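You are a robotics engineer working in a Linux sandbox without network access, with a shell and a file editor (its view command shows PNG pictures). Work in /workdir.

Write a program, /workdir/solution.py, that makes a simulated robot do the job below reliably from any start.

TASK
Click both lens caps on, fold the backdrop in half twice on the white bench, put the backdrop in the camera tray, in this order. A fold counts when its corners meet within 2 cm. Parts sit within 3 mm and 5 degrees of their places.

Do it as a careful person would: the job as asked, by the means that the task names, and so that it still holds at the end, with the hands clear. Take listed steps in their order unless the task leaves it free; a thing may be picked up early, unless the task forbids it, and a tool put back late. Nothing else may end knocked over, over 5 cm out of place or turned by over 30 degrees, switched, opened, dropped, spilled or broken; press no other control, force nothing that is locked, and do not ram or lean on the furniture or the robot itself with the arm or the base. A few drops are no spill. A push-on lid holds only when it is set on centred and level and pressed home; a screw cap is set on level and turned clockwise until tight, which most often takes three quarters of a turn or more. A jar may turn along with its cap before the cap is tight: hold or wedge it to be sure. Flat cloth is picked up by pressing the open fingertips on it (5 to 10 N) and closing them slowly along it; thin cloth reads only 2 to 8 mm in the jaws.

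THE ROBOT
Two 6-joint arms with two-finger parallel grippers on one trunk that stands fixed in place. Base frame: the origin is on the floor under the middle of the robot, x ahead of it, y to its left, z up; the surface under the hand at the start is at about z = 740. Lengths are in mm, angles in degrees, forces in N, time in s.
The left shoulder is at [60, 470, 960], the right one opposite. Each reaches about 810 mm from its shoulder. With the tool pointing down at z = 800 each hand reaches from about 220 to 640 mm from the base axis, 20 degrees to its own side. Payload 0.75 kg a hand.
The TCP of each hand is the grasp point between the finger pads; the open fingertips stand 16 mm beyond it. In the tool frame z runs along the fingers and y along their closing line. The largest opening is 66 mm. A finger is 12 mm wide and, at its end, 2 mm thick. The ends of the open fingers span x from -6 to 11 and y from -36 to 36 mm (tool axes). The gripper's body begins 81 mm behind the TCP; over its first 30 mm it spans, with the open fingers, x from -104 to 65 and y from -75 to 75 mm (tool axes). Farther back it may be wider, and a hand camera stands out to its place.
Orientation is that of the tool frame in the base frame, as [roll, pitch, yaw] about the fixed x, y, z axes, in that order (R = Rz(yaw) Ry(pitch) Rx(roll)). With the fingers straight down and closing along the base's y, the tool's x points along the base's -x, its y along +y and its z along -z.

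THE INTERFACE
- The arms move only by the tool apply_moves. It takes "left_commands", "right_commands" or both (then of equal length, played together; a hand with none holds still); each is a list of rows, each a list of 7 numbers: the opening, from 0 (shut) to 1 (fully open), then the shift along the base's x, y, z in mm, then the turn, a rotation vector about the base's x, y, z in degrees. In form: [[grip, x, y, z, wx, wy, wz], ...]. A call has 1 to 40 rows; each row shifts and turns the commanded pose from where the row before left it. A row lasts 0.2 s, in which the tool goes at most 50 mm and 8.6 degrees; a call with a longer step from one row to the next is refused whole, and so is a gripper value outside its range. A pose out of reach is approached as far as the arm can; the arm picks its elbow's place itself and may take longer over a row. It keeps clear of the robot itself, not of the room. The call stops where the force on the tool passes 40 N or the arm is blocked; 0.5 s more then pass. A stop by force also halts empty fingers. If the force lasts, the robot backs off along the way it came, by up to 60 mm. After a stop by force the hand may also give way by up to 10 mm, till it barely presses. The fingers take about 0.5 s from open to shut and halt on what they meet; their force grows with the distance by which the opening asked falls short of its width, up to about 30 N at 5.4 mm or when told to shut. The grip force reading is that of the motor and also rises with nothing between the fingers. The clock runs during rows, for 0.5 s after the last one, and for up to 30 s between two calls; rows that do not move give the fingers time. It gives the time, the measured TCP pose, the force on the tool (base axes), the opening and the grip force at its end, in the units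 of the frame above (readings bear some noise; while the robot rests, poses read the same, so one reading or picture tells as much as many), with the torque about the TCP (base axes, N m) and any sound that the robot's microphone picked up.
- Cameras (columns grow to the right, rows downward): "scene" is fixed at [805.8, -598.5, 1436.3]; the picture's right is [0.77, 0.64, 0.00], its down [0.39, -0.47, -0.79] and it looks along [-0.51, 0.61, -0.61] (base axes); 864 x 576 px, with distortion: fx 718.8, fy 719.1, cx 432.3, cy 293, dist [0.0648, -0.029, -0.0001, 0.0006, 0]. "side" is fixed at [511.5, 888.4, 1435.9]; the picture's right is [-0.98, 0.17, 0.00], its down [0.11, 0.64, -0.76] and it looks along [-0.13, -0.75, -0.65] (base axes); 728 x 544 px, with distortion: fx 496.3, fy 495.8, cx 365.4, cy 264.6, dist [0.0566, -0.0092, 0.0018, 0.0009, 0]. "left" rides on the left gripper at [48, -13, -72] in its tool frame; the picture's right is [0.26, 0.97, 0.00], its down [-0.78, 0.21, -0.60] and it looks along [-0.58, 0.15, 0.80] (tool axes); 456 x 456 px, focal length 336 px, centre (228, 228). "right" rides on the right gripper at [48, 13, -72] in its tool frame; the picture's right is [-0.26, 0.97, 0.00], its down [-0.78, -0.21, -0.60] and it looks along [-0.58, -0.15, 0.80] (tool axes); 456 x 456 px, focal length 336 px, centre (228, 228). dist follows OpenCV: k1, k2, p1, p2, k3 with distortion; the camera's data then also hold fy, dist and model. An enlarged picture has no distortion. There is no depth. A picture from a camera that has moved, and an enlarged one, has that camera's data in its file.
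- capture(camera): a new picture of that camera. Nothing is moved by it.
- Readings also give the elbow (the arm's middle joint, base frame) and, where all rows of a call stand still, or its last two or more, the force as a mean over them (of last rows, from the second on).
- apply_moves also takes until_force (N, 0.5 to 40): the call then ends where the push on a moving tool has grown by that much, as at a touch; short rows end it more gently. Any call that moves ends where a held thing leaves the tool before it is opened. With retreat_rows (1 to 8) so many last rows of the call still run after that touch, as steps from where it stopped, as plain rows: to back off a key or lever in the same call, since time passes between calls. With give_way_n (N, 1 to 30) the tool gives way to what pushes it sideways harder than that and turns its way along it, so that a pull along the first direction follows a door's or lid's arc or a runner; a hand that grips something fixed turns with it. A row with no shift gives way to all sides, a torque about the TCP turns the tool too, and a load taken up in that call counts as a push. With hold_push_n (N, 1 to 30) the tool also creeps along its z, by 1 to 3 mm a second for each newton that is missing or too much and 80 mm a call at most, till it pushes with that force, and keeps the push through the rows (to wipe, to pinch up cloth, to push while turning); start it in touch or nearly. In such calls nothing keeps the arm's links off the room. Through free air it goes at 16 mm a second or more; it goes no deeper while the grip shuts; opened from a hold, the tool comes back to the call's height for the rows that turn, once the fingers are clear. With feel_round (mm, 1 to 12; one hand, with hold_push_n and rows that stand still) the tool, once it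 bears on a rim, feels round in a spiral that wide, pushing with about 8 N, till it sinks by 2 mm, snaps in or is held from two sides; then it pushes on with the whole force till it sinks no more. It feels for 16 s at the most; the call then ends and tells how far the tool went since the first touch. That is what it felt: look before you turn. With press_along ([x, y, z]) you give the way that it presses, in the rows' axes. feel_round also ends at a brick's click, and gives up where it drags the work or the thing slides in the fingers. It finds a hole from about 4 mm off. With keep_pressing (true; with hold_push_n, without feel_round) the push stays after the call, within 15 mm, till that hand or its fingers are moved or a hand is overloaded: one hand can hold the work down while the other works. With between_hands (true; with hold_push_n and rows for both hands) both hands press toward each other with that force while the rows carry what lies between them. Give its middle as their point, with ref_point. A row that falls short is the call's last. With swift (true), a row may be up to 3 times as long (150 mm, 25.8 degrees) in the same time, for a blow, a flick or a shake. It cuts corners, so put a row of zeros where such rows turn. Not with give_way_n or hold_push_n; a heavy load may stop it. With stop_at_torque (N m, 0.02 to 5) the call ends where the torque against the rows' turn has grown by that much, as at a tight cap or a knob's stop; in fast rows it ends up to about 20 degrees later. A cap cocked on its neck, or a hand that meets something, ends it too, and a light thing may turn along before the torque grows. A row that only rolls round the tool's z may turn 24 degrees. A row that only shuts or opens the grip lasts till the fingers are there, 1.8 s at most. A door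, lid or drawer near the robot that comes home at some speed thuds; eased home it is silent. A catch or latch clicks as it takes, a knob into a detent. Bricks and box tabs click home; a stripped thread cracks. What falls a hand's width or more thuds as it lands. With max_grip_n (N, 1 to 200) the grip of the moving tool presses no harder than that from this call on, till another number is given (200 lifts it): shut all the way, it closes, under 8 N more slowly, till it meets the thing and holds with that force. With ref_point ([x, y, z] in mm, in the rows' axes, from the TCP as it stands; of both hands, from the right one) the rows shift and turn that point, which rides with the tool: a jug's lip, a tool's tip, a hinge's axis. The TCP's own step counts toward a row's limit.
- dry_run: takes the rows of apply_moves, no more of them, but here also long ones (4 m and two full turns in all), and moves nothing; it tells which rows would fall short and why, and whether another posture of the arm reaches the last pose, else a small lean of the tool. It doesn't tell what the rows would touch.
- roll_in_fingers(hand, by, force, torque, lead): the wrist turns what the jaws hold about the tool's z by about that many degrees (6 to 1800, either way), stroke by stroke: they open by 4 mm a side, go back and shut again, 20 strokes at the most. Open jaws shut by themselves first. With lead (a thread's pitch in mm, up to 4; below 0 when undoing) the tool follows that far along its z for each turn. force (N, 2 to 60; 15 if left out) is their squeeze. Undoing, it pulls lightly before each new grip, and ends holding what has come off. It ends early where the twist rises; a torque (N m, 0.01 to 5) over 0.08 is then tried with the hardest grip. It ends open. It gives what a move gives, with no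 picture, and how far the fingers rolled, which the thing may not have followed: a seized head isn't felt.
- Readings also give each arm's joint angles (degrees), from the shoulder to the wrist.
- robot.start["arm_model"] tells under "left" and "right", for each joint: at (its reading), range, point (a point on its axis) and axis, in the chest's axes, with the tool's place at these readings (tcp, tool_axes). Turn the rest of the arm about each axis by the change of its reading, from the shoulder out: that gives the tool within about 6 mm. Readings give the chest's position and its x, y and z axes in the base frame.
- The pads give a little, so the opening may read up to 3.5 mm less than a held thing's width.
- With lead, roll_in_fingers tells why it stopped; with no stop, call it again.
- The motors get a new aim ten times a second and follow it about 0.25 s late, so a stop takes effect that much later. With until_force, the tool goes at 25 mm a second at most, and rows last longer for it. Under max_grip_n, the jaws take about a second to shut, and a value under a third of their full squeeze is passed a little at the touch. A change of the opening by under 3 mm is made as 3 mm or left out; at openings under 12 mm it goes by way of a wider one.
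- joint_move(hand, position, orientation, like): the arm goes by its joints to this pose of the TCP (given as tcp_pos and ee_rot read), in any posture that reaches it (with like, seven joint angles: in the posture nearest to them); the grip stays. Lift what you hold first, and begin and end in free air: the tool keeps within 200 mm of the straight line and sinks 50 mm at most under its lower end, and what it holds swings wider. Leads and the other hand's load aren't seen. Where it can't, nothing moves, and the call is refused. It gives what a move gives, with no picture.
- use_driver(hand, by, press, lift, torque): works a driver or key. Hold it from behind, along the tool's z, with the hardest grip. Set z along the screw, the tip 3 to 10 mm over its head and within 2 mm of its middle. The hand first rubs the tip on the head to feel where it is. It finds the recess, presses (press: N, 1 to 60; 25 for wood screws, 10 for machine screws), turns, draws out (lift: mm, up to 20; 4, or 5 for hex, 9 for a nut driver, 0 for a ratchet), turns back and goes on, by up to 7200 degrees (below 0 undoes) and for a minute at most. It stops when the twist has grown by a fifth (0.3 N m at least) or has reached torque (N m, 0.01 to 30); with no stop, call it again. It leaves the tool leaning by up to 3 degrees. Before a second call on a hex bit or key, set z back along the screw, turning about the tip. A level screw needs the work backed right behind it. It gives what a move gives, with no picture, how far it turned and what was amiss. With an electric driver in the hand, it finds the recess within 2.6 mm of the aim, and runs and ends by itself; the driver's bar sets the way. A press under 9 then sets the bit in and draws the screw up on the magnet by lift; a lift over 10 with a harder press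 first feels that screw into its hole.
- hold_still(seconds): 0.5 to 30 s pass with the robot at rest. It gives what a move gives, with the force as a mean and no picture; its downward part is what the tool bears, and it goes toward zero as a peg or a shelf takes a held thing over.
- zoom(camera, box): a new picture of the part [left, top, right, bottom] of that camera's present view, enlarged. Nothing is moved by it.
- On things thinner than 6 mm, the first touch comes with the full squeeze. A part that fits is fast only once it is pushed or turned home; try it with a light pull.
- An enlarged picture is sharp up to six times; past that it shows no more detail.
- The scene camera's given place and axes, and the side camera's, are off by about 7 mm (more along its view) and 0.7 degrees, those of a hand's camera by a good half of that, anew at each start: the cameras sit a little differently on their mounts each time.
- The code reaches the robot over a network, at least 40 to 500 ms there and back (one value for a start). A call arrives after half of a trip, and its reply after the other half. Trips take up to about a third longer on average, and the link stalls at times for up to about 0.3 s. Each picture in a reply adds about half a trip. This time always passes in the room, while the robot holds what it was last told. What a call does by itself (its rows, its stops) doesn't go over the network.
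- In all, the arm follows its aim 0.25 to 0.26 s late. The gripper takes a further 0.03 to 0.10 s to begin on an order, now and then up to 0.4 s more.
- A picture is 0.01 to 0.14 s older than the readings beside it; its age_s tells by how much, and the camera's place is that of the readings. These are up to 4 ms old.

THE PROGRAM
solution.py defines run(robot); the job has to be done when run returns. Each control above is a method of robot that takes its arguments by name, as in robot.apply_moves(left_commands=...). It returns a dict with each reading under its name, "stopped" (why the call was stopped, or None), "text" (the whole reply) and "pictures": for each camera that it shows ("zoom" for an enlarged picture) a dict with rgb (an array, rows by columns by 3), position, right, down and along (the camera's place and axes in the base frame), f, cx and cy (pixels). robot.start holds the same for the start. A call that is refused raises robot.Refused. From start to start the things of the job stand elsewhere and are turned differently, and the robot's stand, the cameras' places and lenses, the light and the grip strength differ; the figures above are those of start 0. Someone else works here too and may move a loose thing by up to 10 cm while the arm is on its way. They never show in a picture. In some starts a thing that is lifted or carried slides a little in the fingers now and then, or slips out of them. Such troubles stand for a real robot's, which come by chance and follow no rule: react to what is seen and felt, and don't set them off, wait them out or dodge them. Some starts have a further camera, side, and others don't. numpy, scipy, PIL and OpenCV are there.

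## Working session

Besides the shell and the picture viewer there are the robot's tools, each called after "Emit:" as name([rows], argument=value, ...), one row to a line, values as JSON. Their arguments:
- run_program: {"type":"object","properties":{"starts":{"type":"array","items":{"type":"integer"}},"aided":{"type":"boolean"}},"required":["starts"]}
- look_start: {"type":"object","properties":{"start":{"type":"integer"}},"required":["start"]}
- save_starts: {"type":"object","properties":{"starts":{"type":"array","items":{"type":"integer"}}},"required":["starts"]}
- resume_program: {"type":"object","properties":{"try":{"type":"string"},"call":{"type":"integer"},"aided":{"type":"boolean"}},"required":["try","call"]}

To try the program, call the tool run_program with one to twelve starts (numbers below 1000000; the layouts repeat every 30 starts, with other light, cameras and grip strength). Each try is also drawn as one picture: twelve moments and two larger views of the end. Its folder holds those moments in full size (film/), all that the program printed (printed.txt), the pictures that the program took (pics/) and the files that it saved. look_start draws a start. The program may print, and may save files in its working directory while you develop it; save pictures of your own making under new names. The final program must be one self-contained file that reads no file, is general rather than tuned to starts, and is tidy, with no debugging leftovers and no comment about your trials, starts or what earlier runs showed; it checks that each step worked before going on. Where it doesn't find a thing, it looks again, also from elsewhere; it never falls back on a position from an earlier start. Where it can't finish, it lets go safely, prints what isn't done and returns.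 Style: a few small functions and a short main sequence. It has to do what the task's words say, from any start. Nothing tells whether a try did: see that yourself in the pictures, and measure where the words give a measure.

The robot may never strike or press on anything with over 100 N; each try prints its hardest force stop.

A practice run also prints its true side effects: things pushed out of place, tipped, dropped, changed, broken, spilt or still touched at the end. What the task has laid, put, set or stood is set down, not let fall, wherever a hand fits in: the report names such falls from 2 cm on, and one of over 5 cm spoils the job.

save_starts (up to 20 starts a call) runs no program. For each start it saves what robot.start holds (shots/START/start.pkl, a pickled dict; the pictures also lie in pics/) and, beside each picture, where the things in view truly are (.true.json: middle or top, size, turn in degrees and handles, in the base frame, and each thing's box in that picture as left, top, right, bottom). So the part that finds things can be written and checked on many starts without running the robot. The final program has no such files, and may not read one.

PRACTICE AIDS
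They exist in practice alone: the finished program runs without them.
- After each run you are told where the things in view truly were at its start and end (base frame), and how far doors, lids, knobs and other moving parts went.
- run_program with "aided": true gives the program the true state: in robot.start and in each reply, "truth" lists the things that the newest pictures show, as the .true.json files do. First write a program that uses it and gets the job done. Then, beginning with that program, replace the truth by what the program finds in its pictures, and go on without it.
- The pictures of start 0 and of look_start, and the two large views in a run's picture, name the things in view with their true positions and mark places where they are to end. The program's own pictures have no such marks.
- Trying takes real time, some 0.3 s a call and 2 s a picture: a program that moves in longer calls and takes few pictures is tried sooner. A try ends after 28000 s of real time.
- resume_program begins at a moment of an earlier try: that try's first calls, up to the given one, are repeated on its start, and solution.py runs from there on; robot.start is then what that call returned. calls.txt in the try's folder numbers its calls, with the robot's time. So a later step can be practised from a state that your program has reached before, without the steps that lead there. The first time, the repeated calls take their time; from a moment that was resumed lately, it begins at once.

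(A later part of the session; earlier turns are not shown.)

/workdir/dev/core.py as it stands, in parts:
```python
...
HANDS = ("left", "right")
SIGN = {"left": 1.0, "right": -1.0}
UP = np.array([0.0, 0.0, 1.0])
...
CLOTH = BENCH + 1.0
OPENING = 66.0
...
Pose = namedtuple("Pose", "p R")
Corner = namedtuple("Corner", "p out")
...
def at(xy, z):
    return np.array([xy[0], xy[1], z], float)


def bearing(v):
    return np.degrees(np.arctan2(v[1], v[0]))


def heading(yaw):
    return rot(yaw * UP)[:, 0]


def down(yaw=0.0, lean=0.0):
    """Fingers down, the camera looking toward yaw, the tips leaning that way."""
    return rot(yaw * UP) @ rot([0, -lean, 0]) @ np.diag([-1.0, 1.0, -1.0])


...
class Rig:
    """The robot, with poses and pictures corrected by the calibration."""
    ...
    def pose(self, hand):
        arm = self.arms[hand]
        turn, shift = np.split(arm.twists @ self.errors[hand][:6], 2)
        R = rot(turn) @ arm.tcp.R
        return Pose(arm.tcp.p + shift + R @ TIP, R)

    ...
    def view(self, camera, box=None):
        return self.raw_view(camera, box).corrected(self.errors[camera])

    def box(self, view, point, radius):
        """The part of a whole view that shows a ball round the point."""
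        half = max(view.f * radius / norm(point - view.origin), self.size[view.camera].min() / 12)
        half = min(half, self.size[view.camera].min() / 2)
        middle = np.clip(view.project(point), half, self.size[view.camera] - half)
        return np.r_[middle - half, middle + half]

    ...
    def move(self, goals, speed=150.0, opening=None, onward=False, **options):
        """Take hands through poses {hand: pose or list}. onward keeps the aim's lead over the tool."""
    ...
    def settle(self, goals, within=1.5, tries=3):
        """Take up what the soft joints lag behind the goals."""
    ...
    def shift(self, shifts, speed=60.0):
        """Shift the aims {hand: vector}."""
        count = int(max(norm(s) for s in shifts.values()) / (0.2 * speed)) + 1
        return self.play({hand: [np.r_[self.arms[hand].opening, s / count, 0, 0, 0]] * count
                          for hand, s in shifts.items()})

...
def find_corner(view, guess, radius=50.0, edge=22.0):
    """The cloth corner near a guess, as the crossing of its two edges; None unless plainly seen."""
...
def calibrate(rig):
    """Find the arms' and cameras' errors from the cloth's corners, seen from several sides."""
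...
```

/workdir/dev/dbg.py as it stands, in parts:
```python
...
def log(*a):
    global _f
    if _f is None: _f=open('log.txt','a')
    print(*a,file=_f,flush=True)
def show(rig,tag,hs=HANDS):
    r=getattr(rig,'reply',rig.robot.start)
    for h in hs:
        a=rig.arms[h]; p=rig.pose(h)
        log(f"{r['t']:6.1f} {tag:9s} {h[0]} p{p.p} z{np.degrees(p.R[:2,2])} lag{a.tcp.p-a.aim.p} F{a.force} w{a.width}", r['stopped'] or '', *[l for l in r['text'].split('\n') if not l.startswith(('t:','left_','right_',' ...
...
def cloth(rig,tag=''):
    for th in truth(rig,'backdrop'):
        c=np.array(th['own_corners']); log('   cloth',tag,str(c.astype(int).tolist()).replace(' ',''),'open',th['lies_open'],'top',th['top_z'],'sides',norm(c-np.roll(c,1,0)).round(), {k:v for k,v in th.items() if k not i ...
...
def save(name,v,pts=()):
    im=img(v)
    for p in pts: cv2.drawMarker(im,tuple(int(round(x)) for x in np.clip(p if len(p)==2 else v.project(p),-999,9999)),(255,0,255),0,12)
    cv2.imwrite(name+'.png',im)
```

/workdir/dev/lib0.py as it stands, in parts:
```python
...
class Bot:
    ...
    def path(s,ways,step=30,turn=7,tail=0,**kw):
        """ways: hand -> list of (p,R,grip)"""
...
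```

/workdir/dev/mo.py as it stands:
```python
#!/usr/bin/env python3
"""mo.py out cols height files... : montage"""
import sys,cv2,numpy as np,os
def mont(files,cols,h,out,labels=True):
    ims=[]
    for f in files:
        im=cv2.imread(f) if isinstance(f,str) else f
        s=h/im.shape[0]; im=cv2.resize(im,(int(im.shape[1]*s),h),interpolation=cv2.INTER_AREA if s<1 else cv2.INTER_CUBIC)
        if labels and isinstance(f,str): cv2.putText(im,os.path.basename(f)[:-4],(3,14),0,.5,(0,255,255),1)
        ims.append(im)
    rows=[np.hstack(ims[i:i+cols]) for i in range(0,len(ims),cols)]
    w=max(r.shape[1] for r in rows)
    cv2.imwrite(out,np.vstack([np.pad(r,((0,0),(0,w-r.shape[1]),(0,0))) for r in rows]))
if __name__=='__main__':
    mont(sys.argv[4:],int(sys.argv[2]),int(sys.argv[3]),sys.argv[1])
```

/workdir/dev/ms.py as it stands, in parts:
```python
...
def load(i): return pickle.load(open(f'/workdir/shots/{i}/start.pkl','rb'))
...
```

```bash
cd /workdir
cat >> dev/dbg.py <<'E'
class Count:
    def __init__(s,robot,n=0): s._r=robot; s.n=n; s.start=robot.start; s.Refused=robot.Refused
    def __getattr__(s,k):
        f=getattr(s._r,k)
        def g(**kw): s.n+=1; return f(**kw)
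        return g
def start_no(): return int(os.getcwd().split('start')[-1].split('_')[0])
def check(name,rig,*extra):
    d={k:v for k,v in rig.__dict__.items() if k not in('robot','dbg')}
    pickle.dump((rig.robot.n,d,extra),open(name+'.pkl','wb')); log('CHECK',name,rig.robot.n)
def restore(robot,path):
    n,d,extra=pickle.load(open('/workdir/runs/'+path+'.pkl','rb')); rig=Rig.__new__(Rig); rig.__dict__.update(d); rig.robot=Count(robot,n); return (rig,)+tuple(extra)
_n=[0]
def snap(rig,tag,cams=('scene',),at_=(420,30,830),rad=300):
    _n[0]+=1
    for c in cams:
        if c in HANDS: v=rig.view(c)
        else:
            if not hasattr(rig,'whole'): rig.whole={}
            if c not in rig.whole: rig.errors.setdefault(c,np.zeros(12)); rig.whole[c]=rig.view(c)
            v=rig.view(c,rig.box(rig.whole[c],np.array(at_,float),rad))
        save(f's{_n[0]:02d}_{tag}_{c[:2]}',v)
    cloth(rig,tag)
E
cat > solution.py <<'E'
import sys; sys.path.insert(0,'/workdir/dev')
from dbg import *
def run(robot):
    rig=Rig(Count(robot)); cs=calibrate(rig); check('cal',rig,cs)
    var='ABC'[start_no()%3]; log('VAR',var)
    cor=dict(left=cs[0],right=cs[1])
    def grip(h,c):
        s=SIGN[h]; b=bearing(c.out); top=heading(b+s*135); side=heading(b-s*135)   # along the held edge / away from it
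        if var=='A': return Pose(c.p+16*top+10*side,down(bearing(side)))
        if var=='B': return Pose(c.p-24*c.out,down(bearing(side)+s*45))
        return Pose(c.p+10*top+16*side,down(bearing(side)+s*90))
    rig.move({h:Pose(grip(h,c).p+60*UP,grip(h,c).R) for h,c in cor.items()},opening=OPENING)
    cor={h:find_corner(rig.view(h),c) or c for h,c in cor.items()}; log(cor)
    g={h:grip(h,c) for h,c in cor.items()}
    low={h:Pose(v.p+12*UP,v.R) for h,v in g.items()}
    rig.move(low,speed=80,opening=26); rig.settle(low,3); show(rig,'low')
    rig.move({h:Pose(v.p-14*UP,v.R) for h,v in g.items()},speed=20,onward=True); show(rig,'press'); snap(rig,'press',HANDS)
    rig.grip(HANDS,0,5); show(rig,'shut'); cloth(rig)
    rig.move({h:Pose(v.p+50*UP,v.R) for h,v in g.items()},speed=60); show(rig,'up'); snap(rig,'up',HANDS)
    Rs={h:down({'A':0,'B':45,'C':90}[var]*SIGN[h]) for h in HANDS}
    for w in (150,160,170,180,190):
        rig.move({h:Pose(np.array([400,SIGN[h]*w,1130.]),Rs[h]) for h in HANDS},speed=120); show(rig,'hang')
        if w==170: check('hang',rig)
        if w in(170,190): snap(rig,'hang',('scene','side'),(400,0,950))
        else: cloth(rig)
E
```

```text
(no output)
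```

Emit:
run_program(starts=[0,1,2], aided=true)

```text
start 0: the program ran to its end; ended at 45 s after 42 calls; force stops 0; side effects: none; picture: runs/008_start0/film.png
truly, at the start (base frame, mm): lens cap middle [328.0, -154.0, 747.0], turned -96.0 degrees; lens cap middle [311.0, -340.0, 747.0], turned -103.0 degrees; backdrop middle [495.0, 29.0, 751.0], its own corners [[350.0, 154.0, 741.0], [403.0, -125.0, 741.0], [639.0, -96.0, 741.0], [592.0, 188.0, 741.0]], 53% lying open; white bench top [595.0, 470.0, 740.0], turned -90.0 degrees; backdrop tray top [465.0, 405.0, 744.0], turned -90.0 degrees; camera tray middle [465.0, 405.0, 757.0], turned -90.0 degrees
truly, at the end (base frame, mm): lens cap middle [328.0, -154.0, 747.0], turned -96.0 degrees; lens cap middle [311.0, -340.0, 747.0], turned -103.0 degrees; backdrop middle [494.0, 27.0, 751.0], its own corners [[349.0, 143.0, 741.0], [392.0, -126.0, 741.0], [641.0, -98.0, 741.0], [592.0, 188.0, 741.0]], 54% lying open; white bench top [595.0, 470.0, 740.0], turned -90.0 degrees; backdrop tray top [465.0, 405.0, 744.0], turned -90.0 degrees

start 1: the program ran to its end; ended at 37 s after 42 calls; force stops 0; side effects: backdrop is still touched; picture: runs/008_start1/film.png
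truly, at the start (base frame, mm): lens cap middle [291.0, -140.0, 747.0], turned -85.0 degrees; lens cap middle [406.0, -206.0, 747.0], turned -119.0 degrees; backdrop middle [495.0, 29.0, 751.0], its own corners [[350.0, 154.0, 741.0], [403.0, -125.0, 741.0], [639.0, -96.0, 741.0], [592.0, 188.0, 741.0]], 53% lying open; white bench top [595.0, 470.0, 740.0], turned -90.0 degrees; backdrop tray top [465.0, 405.0, 744.0], turned -90.0 degrees
truly, at the end (base frame, mm): lens cap middle [291.0, -140.0, 747.0], turned -85.0 degrees; lens cap middle [406.0, -206.0, 747.0], turned -119.0 degrees; backdrop middle [420.0, -169.0, 883.0], its own corners [[388.0, -239.0, 769.0], [404.0, -194.0, 1108.0], [347.0, -249.0, 842.0], [488.0, -17.0, 741.0]], 26% lying open; white bench top [595.0, 470.0, 740.0], turned -90.0 degrees; backdrop tray top [465.0, 405.0, 744.0], turned -90.0 degrees

start 2: the program ran to its end; ended at 40 s after 41 calls; force stops 0; side effects: backdrop is still touched; picture: runs/008_start2/film.png
truly, at the start (base frame, mm): lens cap middle [368.0, -241.0, 747.0], turned -97.0 degrees; lens cap middle [296.0, -319.0, 747.0], turned -55.0 degrees; backdrop middle [495.0, 29.0, 751.0], its own corners [[350.0, 154.0, 741.0], [403.0, -125.0, 741.0], [639.0, -96.0, 741.0], [592.0, 188.0, 741.0]], 53% lying open; white bench top [595.0, 470.0, 740.0], turned -90.0 degrees; backdrop tray top [465.0, 405.0, 744.0], turned -90.0 degrees; camera tray middle [465.0, 405.0, 757.0], turned -90.0 degrees
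truly, at the end (base frame, mm): lens cap middle [368.0, -241.0, 747.0], turned -97.0 degrees; lens cap middle [296.0, -319.0, 747.0], turned -55.0 degrees; backdrop middle [418.0, 134.0, 891.0], its own corners [[387.0, 182.0, 1108.0], [324.0, 141.0, 790.0], [535.0, 9.0, 741.0], [340.0, 148.0, 830.0]], 18% lying open; white bench top [595.0, 470.0, 740.0], turned -90.0 degrees; backdrop tray top [465.0, 405.0, 744.0], turned -90.0 degrees
```

```bash
cd /workdir/runs; n=$(ls | tail -1 | cut -d_ -f1); for d in ${n}_*; do echo $d; grep -v "Corner\|low" $d/log.txt | cut -c1-150; done;  ../dev/mo.py ../dev/o.png 8 190 ${n}_start*/s0*.png
```

```text
008_start0
CHECK cal 18
VAR A
  28.4 press     l p[371.4 131.1 741.4] z[ 0.8 -0.8] lag[-0.4  3.  16.3] F[-7.3  7.9 20.7] w26.5 
  28.4 press     r p[ 414.5 -102.5  743.5] z[0.8 0.5] lag[ 0.3 -0.6 17.7] F[-7.3 -8.2 18.1] w26.1 
   cloth press [[354,149,740],[407,-122,740],[639,-96,741],[592,188,741]] open 0.52 top 786.0 sides [241. 276. 233. 288.] 
  31.9 shut      l p[373.7 127.2 741.1] z[ 1.3 -1.4] lag[ 1.7 -0.7 16. ] F[-2.3  1.8 19.1] w0.0 
  31.9 shut      r p[417.6 -99.1 743.7] z[1.5 1.5] lag[ 3.1  2.6 18. ] F[ 0.5 -0.3 17.1] w0.0 
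   cloth  [[356,134,740],[409,-109,741],[639,-96,741],[592,188,741]] open 0.5 top 787.0 sides [242. 249. 230. 288.] 
  33.8 up        l p[362.  139.5 780.4] z[-0.4  0.6] lag[ -5.    5.  -10.2] F[ 6.2 -7.7 -4.8] w0.0 
  33.8 up        r p[ 404.8 -111.7  774.1] z[-1. -1.] lag[ -5.1  -5.1 -17.1] F[ 5.4  7.  -4.7] w0.0 
   cloth up [[349,143,741],[392,-126,741],[641,-98,741],[592,188,741]] open 0.54 top 785.0 sides [247. 272. 251. 290.] 
  38.4 hang      l p[ 398.6  150.8 1129.9] z[ 0.4 -0.6] lag[-1.4 -0.7 -0.3] F[ 4.1 -4.3  4.5] w0.0 
  38.4 hang      r p[ 400.  -146.4 1133.1] z[1.3 1.4] lag[1.9 4.9 3.6] F[-3.8 -3.9 -5. ] w0.0 
   cloth  [[349,143,741],[392,-126,741],[641,-98,741],[592,188,741]] open 0.54 top 785.0 sides [247. 272. 251. 290.] 
  39.5 hang      l p[ 402.1  155.4 1116.6] z[-1.2  0.8] lag[  2.4  -4.7 -13.2] F[ 9.9 -8.8  5.1] w0.0 
  39.5 hang      r p[ 403.8 -152.9 1118.5] z[-1.1 -0.8] lag[  4.2   7.1 -11.8] F[9.1 9.4 6.3] w0.0 
   cloth  [[349,143,741],[392,-126,741],[641,-98,741],[592,188,741]] open 0.54 top 785.0 sides [247. 272. 251. 290.] 
  40.4 hang      l p[ 403.1  164.4 1119.5] z[-1.   0.5] lag[  3.4  -5.5 -10.6] F[ 13.6 -12.6  10.6] w0.0 
  40.4 hang      r p[ 403.2 -163.9 1119.1] z[-0.9 -0.6] lag[  3.8   5.9 -10.9] F[11.3 13.5  8.3] w0.0 
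CHECK hang 34
   cloth hang [[349,143,741],[392,-126,741],[641,-98,741],[592,188,741]] open 0.54 top 785.0 sides [247. 272. 251. 290.] 
  43.0 hang      l p[ 403.5  174.6 1119.3] z[-1.   0.5] lag[  3.8  -5.4 -10.8] F[ 14.3 -13.1  10.8] w0.0 
  43.0 hang      r p[ 403.2 -174.2 1119.8] z[-1.  -0.5] lag[  3.8   5.7 -10.2] F[11.7 11.7  7.8] w0.0 
   cloth  [[349,143,741],[392,-126,741],[641,-98,741],[592,188,741]] open 0.54 top 785.0 sides [247. 272. 251. 290.] 
  44.0 hang      l p[ 403.4  184.  1119.3] z[-1.   0.3] lag[  3.7  -6.  -10.8] F[ 14.5 -12.1  10.3] w0.0 
  44.0 hang      r p[ 402.9 -185.2 1120. ] z[-1.1 -0.7] lag[  3.4   4.7 -10. ] F[14.  11.6  9.7] w0.0 
   cloth hang [[349,143,741],[392,-126,741],[641,-98,741],[592,188,741]] open 0.54 top 785.0 sides [247. 272. 251. 290.] 
008_start1
CHECK cal 18
VAR B
  24.1 press     l p[376.1 134.5 741.7] z[ 0.7 -1. ] lag[-0.1  0.1 18.7] F[-4.9  5.4 19.1] w26.2 
  24.1 press     r p[417.4 -99.3 744. ] z[0.6 0.7] lag[-2.2 -1.8 17. ] F[-7.2 -6.3 17.2] w26.2 
   cloth press [[356,148,740],[408,-122,740],[639,-96,741],[592,188,741]] open 0.51 top 786.0 sides [239. 275. 232. 288.] 
  27.3 shut      l p[379.4 132.  741.7] z[ 1.1 -1.7] lag[ 3.1 -2.3 18.7] F[-1.7  1.5 17.6] w0.0 
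  27.3 shut      r p[420.2 -96.  743.9] z[0.9 1.3] lag[ 0.4  1.4 16.8] F[-4.9 -4.2 12.8] w2.0 
   cloth  [[375,132,740],[417,-108,740],[639,-97,741],[593,189,741]] open 0.51 top 785.0 sides [225. 244. 222. 290.] 
  29.0 up        l p[366.5 146.7 780.1] z[-0.4  1.3] lag[ -4.9   6.  -10.7] F[ 7.6 -6.6 -4.7] w0.0 
  29.0 up        r p[ 407.6 -106.   777.7] z[-0.7 -1.1] lag[ -4.7  -5.6 -13.4] F[ 8.3  7.4 -5. ] w2.0 
   cloth up [[351,157,741],[408,-115,765],[641,-98,741],[593,189,741]] open 0.56 top 785.0 sides [244. 279. 235. 291.] 
  32.8 hang      l p[ 397.4  147.9 1129.5] z[0.7 0.3] lag[-2.5 -2.5 -0.5] F[-8.8  8.4 -8. ] w0.0 
  32.8 hang      r p[ 397.5 -152.1 1133.7] z[ 0.5 -0.3] lag[-0.5 -0.2  4.2] F[-6.6 -5.4 -4.5] w2.0 
   cloth  [[331,-234,790],[398,-160,1121],[333,-212,863],[489,-17,741]] open 0.23 top 1141.0 sides [273. 346. 271. 278.] 
  33.8 hang      l p[ 403.4  153.3 1116.9] z[-0.9  1.5] lag[  3.7  -7.2 -13.1] F[ 12.9 -12.    9.3] w0.0 
  33.8 hang      r p[ 402.2 -156.4 1119.1] z[-0.9 -1.7] lag[  2.6   3.8 -11. ] F[13.2 12.5  9.4] w2.0 
   cloth  [[426,-195,769],[402,-164,1106],[330,-172,845],[488,-17,741]] open 0.22 top 1126.0 sides [191. 339. 271. 245.] 
  34.6 hang      l p[ 403.6  164.3 1119.1] z[-0.9  1.5] lag[  3.7  -6.2 -10.9] F[ 14.1 -12.8  10.7] w0.0 
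  34.6 hang      r p[ 403.3 -166.4 1121.1] z[-0.8 -1.5] lag[ 3.7  3.7 -8.9] F[13.6 13.4 10. ] w2.0 
CHECK hang 34
   cloth hang [[392,-227,771],[403,-174,1108],[345,-218,842],[488,-17,741]] open 0.25 top 1128.0 sides [233. 341. 276. 267.] 
  35.9 hang      l p[ 403.5  174.2 1119.3] z[-0.9  1.4] lag[  3.6  -6.3 -10.8] F[ 14.1 -12.8  11.5] w0.0 
  35.9 hang      r p[ 403.7 -176.6 1120.3] z[-0.8 -1.6] lag[ 4.1  3.6 -9.6] F[12.5 13.  10.2] w2.0 
   cloth  [[395,-228,769],[404,-184,1108],[346,-223,842],[488,-17,741]] open 0.26 top 1128.0 sides [232. 342. 275. 270.] 
  36.7 hang      l p[ 404.1  185.3 1119.2] z[-0.8  1.3] lag[  4.3  -5.2 -10.8] F[ 14.1 -11.5  10.1] w0.0 
  36.7 hang      r p[ 404.1 -185.9 1120.7] z[-0.8 -1.5] lag[ 4.4  4.3 -9.3] F[14.  12.4 10.7] w2.0 
   cloth hang [[393,-231,768],[404,-193,1108],[344,-237,843],[488,-17,741]] open 0.26 top 1128.0 sides [236. 342. 275. 282.] 
008_start2
CHECK cal 18
VAR C
  26.9 press     l p[376.1 144.9 742.7] z[ 0.7 -1.2] lag[ 1.3 -4.  23.9] F[-8.7  7.5 25.6] w26.5 
  26.9 press     r p[ 424.3 -103.7  744.5] z[0.9 1.3] lag[ 0.5  2.2 20.8] F[-6.9 -6.4 21.3] w26.7 
   cloth press [[353,151,740],[406,-123,740],[639,-96,741],[592,188,741]] open 0.52 top 785.0 sides [242. 279. 235. 288.] 
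  29.7 shut      l p[380.3 142.1 743. ] z[ 1.4 -2. ] lag[0. 0. 0.] F[ 3.5 -4.4  4.6] w2.7 stopped in row 4 (right hand): the held thing left the tool;
  29.7 shut      r p[ 425.5 -101.9  744.5] z[0.9 1.9] lag[0. 0. 0.] F[1.5 1.1 2.7] w5.4 stopped in row 4 (right hand): the held thing left the tool; t
   cloth  [[369,145,740],[419,-118,740],[639,-96,741],[596,192,741]] open 0.52 top 783.0 sides [232. 268. 221. 291.] 
  31.3 up        l p[371.6 154.4 777.6] z[-1.1  1.3] lag[ -3.7   4.4 -12.9] F[-1.2  1.  -5.8] w1.9 
  31.3 up        r p[ 417.3 -112.5  775.3] z[-1.3 -1. ] lag[ -4.4  -3.3 -15.3] F[-2.  -1.1 -6.3] w0.0 
   cloth up [[353,152,767],[412,-123,741],[639,-96,741],[597,193,741]] open 0.53 top 795.0 sides [249. 282. 229. 292.] 
  35.5 hang      l p[ 401.4  144.9 1124.7] z[ 0.4 -0.2] lag[0. 0. 0.] F[-11.4  10.2 -10.8] w1.9  left hand out of reach, approached as far as the arm 
  35.5 hang      r p[ 405.5 -143.  1125.4] z[1.2 0.6] lag[0. 0. 0.] F[3.3 3.7 3.3] w0.0  left hand out of reach, approached as far as the arm can: row
   cloth  [[384,139,1114],[332,67,799],[544,-9,741],[337,97,838]] open 0.15 top 1139.0 sides [283. 327. 233. 252.] 
  36.3 hang      l p[ 404.7  155.8 1115.9] z[-1.6  1.3] lag[  5.1  -4.8 -13.8] F[ 14.  -13.3  10.9] w1.9 
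  36.3 hang      r p[ 403.9 -156.5 1112.8] z[-1.8 -1.6] lag[  4.    4.1 -16.7] F[12.6 10.9  7.9] w0.0 
   cloth  [[386,151,1106],[345,72,788],[542,-7,741],[355,93,828]] open 0.15 top 1130.0 sides [286. 330. 217. 229.] 
  37.2 hang      l p[ 405.1  166.  1117.6] z[-1.6  1.3] lag[  5.2  -4.8 -12.4] F[ 13.9 -12.8  10.2] w1.9 
  37.2 hang      r p[ 402.8 -167.2 1116.3] z[-1.7 -1.7] lag[  3.    3.5 -13.6] F[14.8 13.  11.7] w0.0 
CHECK hang 33
   cloth hang [[386,161,1108],[341,78,791],[542,-7,741],[344,99,832]] open 0.16 top 1132.0 sides [286. 331. 224. 242.] 
  39.1 hang      l p[ 405.1  177.1 1117.5] z[-1.5  1. ] lag[  5.1  -3.6 -12.5] F[ 15.2 -12.3  10.6] w1.9 
  39.1 hang      r p[ 402.2 -177.3 1116.1] z[-1.8 -1.6] lag[  2.4   3.3 -13.8] F[15.2 13.2 11.1] w0.0 
   cloth  [[387,172,1107],[323,118,790],[540,-2,741],[337,130,830]] open 0.17 top 1132.0 sides [285. 328. 253. 258.] 
  40.0 hang      l p[ 405.1  187.4 1119.1] z[-1.5  0.9] lag[  5.2  -3.1 -10.9] F[ 13.7 -11.6   9.8] w1.9 
  40.0 hang      r p[ 402.2 -187.4 1117.2] z[-1.8 -1.6] lag[  2.5   3.2 -12.8] F[14.1 12.2 10.6] w0.0 
   cloth hang [[386,182,1109],[327,112,793],[538,5,741],[339,127,833]] open 0.17 top 1133.0 sides [285. 329. 242. 251.] 
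```

View /workdir/dev/o.png

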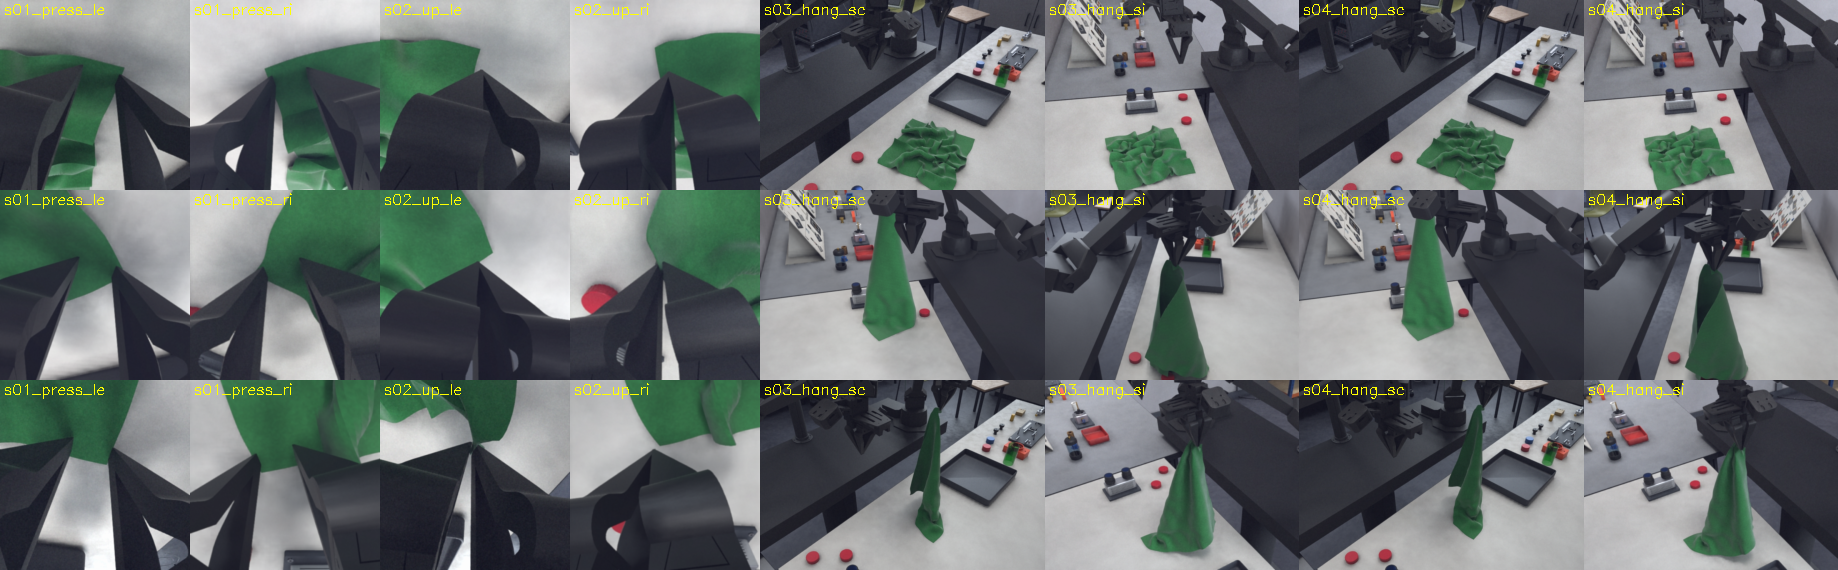

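```bash
cd /workdir
cat > solution.py <<'E'
import sys; sys.path.insert(0,'/workdir/dev')
from dbg import *
import itertools
def run(robot):
    rig=Rig(Count(robot)); cs=calibrate(rig); check('cal',rig,cs)
    k=start_no()
    op,var,depth=list(itertools.product((36,48,62),'AB',(8,16)))[k%12]
    cor=dict(left=cs[0],right=cs[1])
    for trial,(inset,rows) in enumerate([(5,8),(-5,8),(12,8),(5,3)]):
        def grip(h,c):
            s=SIGN[h]; b=bearing(c.out); top=heading(b+s*135); side=heading(b-s*135)
            if var=='A': return Pose(c.p+(op/2+inset)*top+14*side,down(bearing(side)))
            return Pose(c.p-(op/2+inset+5)*c.out,down(bearing(side)+s*45))
        rig.move({h:Pose(grip(h,c).p+70*UP,grip(h,c).R) for h,c in cor.items()},opening=OPENING)
        f={h:find_corner(rig.view(h),c) for h,c in cor.items()}
        T=cloth(rig,'before'); T=dict(left=T[0],right=T[1])
        cor={h:f[h] or Corner(at(T[h],CLOTH),c.out) for h,c in cor.items()}
        g={h:grip(h,c) for h,c in cor.items()}
        low={h:Pose(v.p+14*UP,v.R) for h,v in g.items()}
        rig.move(low,speed=80,opening=op); rig.settle(low,3,2)
        rig.shift({h:UP*(CLOTH-depth-rig.pose(h).p[2]+rig.arms[h].tcp.p[2]-rig.arms[h].aim.p[2]) for h in HANDS},20); show(rig,'press'); snap(rig,'press',HANDS)
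        F={h:rig.arms[h].force[2] for h in HANDS}
        if not rig.grip(HANDS,0,min(rows,op//5)): show(rig,'stop'); rig.grip(HANDS,0)
        w={h:rig.arms[h].width for h in HANDS}
        rig.move({h:Pose(v.p+60*UP,v.R) for h,v in g.items()},speed=60); show(rig,'up'); snap(rig,'up',HANDS)
        T=cloth(rig); T=dict(left=T[0],right=T[1])
        for h in HANDS: log('RES',op,var,depth,inset,rows,h[0],'F',F[h],'w',w[h],rig.arms[h].width,'seen' if f[h] else 'unseen','corner-tip',T[h]-rig.pose(h).p)
        rig.move({h:Pose(v.p+cor[h].out*10+0*UP,v.R) for h,v in g.items()},speed=30)
        rig.grip(HANDS,op,4)
        rig.move({h:Pose(v.p+70*UP,v.R) for h,v in g.items()},speed=80)
        T=cloth(rig); cor=dict(left=Corner(at(T[0],CLOTH),cor['left'].out),right=Corner(at(T[1],CLOTH),cor['right'].out))
E
```

```text
(no output)
```

Emit:
run_program(starts=[0,1,2,3,4,5,6,7,8,9,10,11], aided=true)

```text
start 0: the program ran to its end; ended at 123 s after 82 calls; force stops 0; side effects: none; picture: runs/009_start0/film.png
truly, at the start (base frame, mm): lens cap middle [328.0, -154.0, 747.0], turned -96.0 degrees; lens cap middle [311.0, -340.0, 747.0], turned -103.0 degrees; backdrop middle [495.0, 29.0, 751.0], its own corners [[350.0, 154.0, 741.0], [403.0, -125.0, 741.0], [639.0, -96.0, 741.0], [592.0, 188.0, 741.0]], 53% lying open; white bench top [595.0, 470.0, 740.0], turned -90.0 degrees; backdrop tray top [465.0, 405.0, 744.0], turned -90.0 degrees; camera tray middle [465.0, 405.0, 757.0], turned -90.0 degrees
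truly, at the end (base frame, mm): lens cap middle [328.0, -154.0, 747.0], turned -96.0 degrees; lens cap middle [311.0, -340.0, 747.0], turned -103.0 degrees; backdrop middle [474.0, 29.0, 746.0], its own corners [[286.0, 168.0, 753.0], [366.0, -161.0, 741.0], [659.0, -99.0, 741.0], [606.0, 226.0, 741.0]], 83% lying open; white bench top [595.0, 470.0, 740.0], turned -90.0 degrees; backdrop tray top [465.0, 405.0, 744.0], turned -90.0 degrees; camera tray middle [465.0, 405.0, 757.0], turned -90.0 degrees

start 1: the program ran to its end; ended at 108 s after 81 calls; force stops 0; side effects: none; picture: runs/009_start1/film.png
truly, at the start (base frame, mm): lens cap middle [291.0, -140.0, 747.0], turned -85.0 degrees; lens cap middle [406.0, -206.0, 747.0], turned -119.0 degrees; backdrop middle [495.0, 29.0, 751.0], its own corners [[350.0, 154.0, 741.0], [403.0, -125.0, 741.0], [639.0, -96.0, 741.0], [592.0, 188.0, 741.0]], 53% lying open; white bench top [595.0, 470.0, 740.0], turned -90.0 degrees; backdrop tray top [465.0, 405.0, 744.0], turned -90.0 degrees
truly, at the end (base frame, mm): lens cap middle [291.0, -140.0, 747.0], turned -85.0 degrees; lens cap middle [406.0, -206.0, 747.0], turned -119.0 degrees; backdrop middle [484.0, 31.0, 748.0], its own corners [[330.0, 201.0, 746.0], [397.0, -132.0, 741.0], [647.0, -99.0, 741.0], [617.0, 208.0, 741.0]], 70% lying open; white bench top [595.0, 470.0, 740.0], turned -90.0 degrees; backdrop tray top [465.0, 405.0, 744.0], turned -90.0 degrees; camera tray middle [465.0, 405.0, 757.0], turned -90.0 degrees

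start 2: the program ran to its end; ended at 112 s after 79 calls; force stops 0; side effects: none; picture: runs/009_start2/film.png
truly, at the start (base frame, mm): lens cap middle [368.0, -241.0, 747.0], turned -97.0 degrees; lens cap middle [296.0, -319.0, 747.0], turned -55.0 degrees; backdrop middle [495.0, 29.0, 751.0], its own corners [[350.0, 154.0, 741.0], [403.0, -125.0, 741.0], [639.0, -96.0, 741.0], [592.0, 188.0, 741.0]], 53% lying open; white bench top [595.0, 470.0, 740.0], turned -90.0 degrees; backdrop tray top [465.0, 405.0, 744.0], turned -90.0 degrees; camera tray middle [465.0, 405.0, 757.0], turned -90.0 degrees
truly, at the end (base frame, mm): lens cap middle [368.0, -241.0, 747.0], turned -97.0 degrees; lens cap middle [296.0, -319.0, 747.0], turned -55.0 degrees; backdrop middle [478.0, 22.0, 746.0], its own corners [[290.0, 185.0, 741.0], [394.0, -181.0, 741.0], [653.0, -100.0, 741.0], [613.0, 202.0, 741.0]], 79% lying open; white bench top [595.0, 470.0, 740.0], turned -90.0 degrees; backdrop tray top [465.0, 405.0, 744.0], turned -90.0 degrees; camera tray middle [465.0, 405.0, 757.0], turned -90.0 degrees

start 3: the program ran to its end; ended at 116 s after 79 calls; force stops 0; side effects: none; picture: runs/009_start3/film.png
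truly, at the start (base frame, mm): lens cap middle [406.0, -155.0, 747.0], turned -75.0 degrees; lens cap middle [300.0, -248.0, 747.0], turned -113.0 degrees; backdrop middle [495.0, 29.0, 751.0], its own corners [[350.0, 154.0, 741.0], [403.0, -125.0, 741.0], [639.0, -96.0, 741.0], [592.0, 188.0, 741.0]], 53% lying open; white bench top [595.0, 470.0, 740.0], turned -90.0 degrees; backdrop tray top [465.0, 405.0, 744.0], turned -90.0 degrees
truly, at the end (base frame, mm): lens cap middle [401.0, -171.0, 747.0], turned -67.0 degrees; lens cap middle [300.0, -248.0, 747.0], turned -113.0 degrees; backdrop middle [482.0, 29.0, 748.0], its own corners [[327.0, 179.0, 742.0], [395.0, -150.0, 741.0], [647.0, -100.0, 741.0], [610.0, 201.0, 741.0]], 70% lying open; white bench top [595.0, 470.0, 740.0], turned -90.0 degrees; backdrop tray top [465.0, 405.0, 744.0], turned -90.0 degrees; camera tray middle [465.0, 405.0, 757.0], turned -90.0 degrees

start 4: the program ran to its end; ended at 125 s after 82 calls; force stops 0; side effects: none; picture: runs/009_start4/film.png
truly, at the start (base frame, mm): lens cap middle [350.0, -252.0, 747.0], turned -69.0 degrees; lens cap middle [290.0, -349.0, 747.0], turned -94.0 degrees; backdrop middle [495.0, 29.0, 751.0], its own corners [[350.0, 154.0, 741.0], [403.0, -125.0, 741.0], [639.0, -96.0, 741.0], [592.0, 188.0, 741.0]], 53% lying open; white bench top [595.0, 470.0, 740.0], turned -90.0 degrees; backdrop tray top [465.0, 405.0, 744.0], turned -90.0 degrees; camera tray middle [465.0, 405.0, 757.0], turned -90.0 degrees
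truly, at the end (base frame, mm): lens cap middle [350.0, -252.0, 747.0], turned -69.0 degrees; lens cap middle [290.0, -349.0, 747.0], turned -94.0 degrees; backdrop middle [470.0, 38.0, 747.0], its own corners [[314.0, 184.0, 750.0], [399.0, -121.0, 741.0], [628.0, -134.0, 741.0], [612.0, 225.0, 741.0]], 76% lying open; white bench top [595.0, 470.0, 740.0], turned -90.0 degrees; backdrop tray top [465.0, 405.0, 744.0], turned -90.0 degrees; camera tray middle [465.0, 405.0, 757.0], turned -90.0 degrees

start 5: the program ran to its end; ended at 113 s after 83 calls; force stops 0; side effects: none; picture: runs/009_start5/film.png
truly, at the start (base frame, mm): lens cap middle [324.0, -154.0, 747.0], turned -76.0 degrees; lens cap middle [325.0, -229.0, 747.0], turned -124.0 degrees; backdrop middle [495.0, 29.0, 751.0], its own corners [[350.0, 154.0, 741.0], [403.0, -125.0, 741.0], [639.0, -96.0, 741.0], [592.0, 188.0, 741.0]], 53% lying open; white bench top [595.0, 470.0, 740.0], turned -90.0 degrees; backdrop tray top [465.0, 405.0, 744.0], turned -90.0 degrees; camera tray middle [465.0, 405.0, 757.0], turned -90.0 degrees
truly, at the end (base frame, mm): lens cap middle [324.0, -154.0, 747.0], turned -76.0 degrees; lens cap middle [325.0, -229.0, 747.0], turned -124.0 degrees; backdrop middle [477.0, 20.0, 746.0], its own corners [[308.0, 169.0, 741.0], [360.0, -159.0, 741.0], [663.0, -100.0, 741.0], [611.0, 201.0, 741.0]], 78% lying open; white bench top [595.0, 470.0, 740.0], turned -90.0 degrees; backdrop tray top [465.0, 405.0, 744.0], turned -90.0 degrees; camera tray middle [465.0, 405.0, 757.0], turned -90.0 degrees

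start 6: the program ran to its end; ended at 134 s after 82 calls; force stops 0; side effects: none; picture: runs/009_start6/film.png
truly, at the start (base frame, mm): lens cap middle [403.0, -166.0, 747.0], turned -87.0 degrees; lens cap middle [341.0, -209.0, 747.0], turned -88.0 degrees; backdrop middle [495.0, 29.0, 751.0], its own corners [[350.0, 154.0, 741.0], [403.0, -125.0, 741.0], [639.0, -96.0, 741.0], [592.0, 188.0, 741.0]], 53% lying open; white bench top [595.0, 470.0, 740.0], turned -90.0 degrees; backdrop tray top [465.0, 405.0, 744.0], turned -90.0 degrees; camera tray middle [465.0, 405.0, 757.0], turned -90.0 degrees
truly, at the end (base frame, mm): lens cap middle [394.0, -189.0, 747.0], turned -79.0 degrees; lens cap middle [341.0, -209.0, 747.0], turned -88.0 degrees; backdrop middle [474.0, 4.0, 745.0], its own corners [[287.0, 174.0, 741.0], [378.0, -171.0, 747.0], [663.0, -130.0, 741.0], [604.0, 197.0, 741.0]], 85% lying open; white bench top [595.0, 470.0, 740.0], turned -90.0 degrees; backdrop tray top [465.0, 405.0, 744.0], turned -90.0 degrees; camera tray middle [465.0, 405.0, 757.0], turned -90.0 degrees

start 7: the program ran to its end; ended at 128 s after 82 calls; force stops 0; side effects: none; picture: runs/009_start7/film.png
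truly, at the start (base frame, mm): lens cap middle [380.0, -228.0, 747.0], turned -55.0 degrees; lens cap middle [288.0, -302.0, 747.0], turned -90.0 degrees; backdrop middle [495.0, 29.0, 751.0], its own corners [[350.0, 154.0, 741.0], [403.0, -125.0, 741.0], [639.0, -96.0, 741.0], [592.0, 188.0, 741.0]], 53% lying open; white bench top [595.0, 470.0, 740.0], turned -90.0 degrees; backdrop tray top [465.0, 405.0, 744.0], turned -90.0 degrees; camera tray middle [465.0, 405.0, 757.0], turned -90.0 degrees
truly, at the end (base frame, mm): lens cap middle [380.0, -228.0, 747.0], turned -55.0 degrees; lens cap middle [288.0, -302.0, 747.0], turned -90.0 degrees; backdrop middle [464.0, 2.0, 744.0], its own corners [[306.0, 190.0, 742.0], [375.0, -154.0, 741.0], [648.0, -162.0, 741.0], [604.0, 195.0, 741.0]], 88% lying open; white bench top [595.0, 470.0, 740.0], turned -90.0 degrees; backdrop tray top [465.0, 405.0, 744.0], turned -90.0 degrees; camera tray middle [465.0, 405.0, 757.0], turned -90.0 degrees

start 8: the program ran to its end; ended at 108 s after 80 calls; force stops 0; side effects: none; picture: runs/009_start8/film.png
truly, at the start (base frame, mm): lens cap middle [495.0, -158.0, 747.0], turned -106.0 degrees; lens cap middle [343.0, -307.0, 747.0], turned -81.0 degrees; backdrop middle [495.0, 29.0, 751.0], its own corners [[350.0, 154.0, 741.0], [403.0, -125.0, 741.0], [639.0, -96.0, 741.0], [592.0, 188.0, 741.0]], 53% lying open; white bench top [595.0, 470.0, 740.0], turned -90.0 degrees; backdrop tray top [465.0, 405.0, 744.0], turned -90.0 degrees
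truly, at the end (base frame, mm): lens cap middle [495.0, -158.0, 747.0], turned -106.0 degrees; lens cap middle [343.0, -307.0, 747.0], turned -81.0 degrees; backdrop middle [477.0, 19.0, 749.0], its own corners [[345.0, 104.0, 742.0], [381.0, -108.0, 741.0], [642.0, -120.0, 741.0], [609.0, 199.0, 741.0]], 68% lying open; white bench top [595.0, 470.0, 740.0], turned -90.0 degrees; backdrop tray top [465.0, 405.0, 744.0], turned -90.0 degrees; camera tray middle [465.0, 405.0, 757.0], turned -90.0 degrees

start 9: the program ran to its end; ended at 117 s after 82 calls; force stops 0; side effects: none; picture: runs/009_start9/film.png
truly, at the start (base frame, mm): lens cap middle [403.0, -171.0, 747.0], turned -74.0 degrees; lens cap middle [357.0, -245.0, 747.0], turned -126.0 degrees; backdrop middle [495.0, 29.0, 751.0], its own corners [[350.0, 154.0, 741.0], [403.0, -125.0, 741.0], [639.0, -96.0, 741.0], [592.0, 188.0, 741.0]], 53% lying open; white bench top [595.0, 470.0, 740.0], turned -90.0 degrees; backdrop tray top [465.0, 405.0, 744.0], turned -90.0 degrees; camera tray middle [465.0, 405.0, 757.0], turned -90.0 degrees
truly, at the end (base frame, mm): lens cap middle [438.0, -212.0, 747.0], turned -84.0 degrees; lens cap middle [357.0, -245.0, 747.0], turned -126.0 degrees; backdrop middle [474.0, 19.0, 749.0], its own corners [[318.0, 158.0, 743.0], [396.0, -144.0, 741.0], [645.0, -117.0, 741.0], [598.0, 216.0, 741.0]], 69% lying open; white bench top [595.0, 470.0, 740.0], turned -90.0 degrees; backdrop tray top [465.0, 405.0, 744.0], turned -90.0 degrees; camera tray middle [465.0, 405.0, 757.0], turned -90.0 degrees

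start 10: the program ran to its end; ended at 151 s after 82 calls; force stops 0; side effects: none; picture: runs/009_start10/film.png
truly, at the start (base frame, mm): lens cap middle [332.0, -256.0, 747.0], turned -95.0 degrees; lens cap middle [372.0, -370.0, 747.0], turned -89.0 degrees; backdrop middle [495.0, 29.0, 751.0], its own corners [[350.0, 154.0, 741.0], [403.0, -125.0, 741.0], [639.0, -96.0, 741.0], [592.0, 188.0, 741.0]], 53% lying open; white bench top [595.0, 470.0, 740.0], turned -90.0 degrees; backdrop tray top [465.0, 405.0, 744.0], turned -90.0 degrees
truly, at the end (base frame, mm): lens cap middle [332.0, -256.0, 747.0], turned -95.0 degrees; lens cap middle [372.0, -370.0, 747.0], turned -89.0 degrees; backdrop middle [461.0, 26.0, 745.0], its own corners [[342.0, 180.0, 741.0], [411.0, -122.0, 741.0], [654.0, -103.0, 741.0], [563.0, 243.0, 741.0]], 81% lying open; white bench top [595.0, 470.0, 740.0], turned -90.0 degrees; backdrop tray top [465.0, 405.0, 744.0], turned -90.0 degrees; camera tray middle [465.0, 405.0, 757.0], turned -90.0 degrees

start 11: the program ran to its end; ended at 139 s after 82 calls; force stops 0; side effects: none; picture: runs/009_start11/film.png
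truly, at the start (base frame, mm): lens cap middle [296.0, -153.0, 747.0], turned -120.0 degrees; lens cap middle [358.0, -369.0, 747.0], turned -100.0 degrees; backdrop middle [495.0, 29.0, 751.0], its own corners [[350.0, 154.0, 741.0], [403.0, -125.0, 741.0], [639.0, -96.0, 741.0], [592.0, 188.0, 741.0]], 53% lying open; white bench top [595.0, 470.0, 740.0], turned -90.0 degrees; backdrop tray top [465.0, 405.0, 744.0], turned -90.0 degrees; camera tray middle [465.0, 405.0, 757.0], turned -90.0 degrees
truly, at the end (base frame, mm): lens cap middle [296.0, -153.0, 747.0], turned -120.0 degrees; lens cap middle [358.0, -369.0, 747.0], turned -100.0 degrees; backdrop middle [454.0, 13.0, 745.0], its own corners [[296.0, 192.0, 742.0], [390.0, -118.0, 741.0], [636.0, -149.0, 741.0], [577.0, 222.0, 741.0]], 86% lying open; white bench top [595.0, 470.0, 740.0], turned -90.0 degrees; backdrop tray top [465.0, 405.0, 744.0], turned -90.0 degrees; camera tray middle [465.0, 405.0, 757.0], turned -90.0 degrees
```

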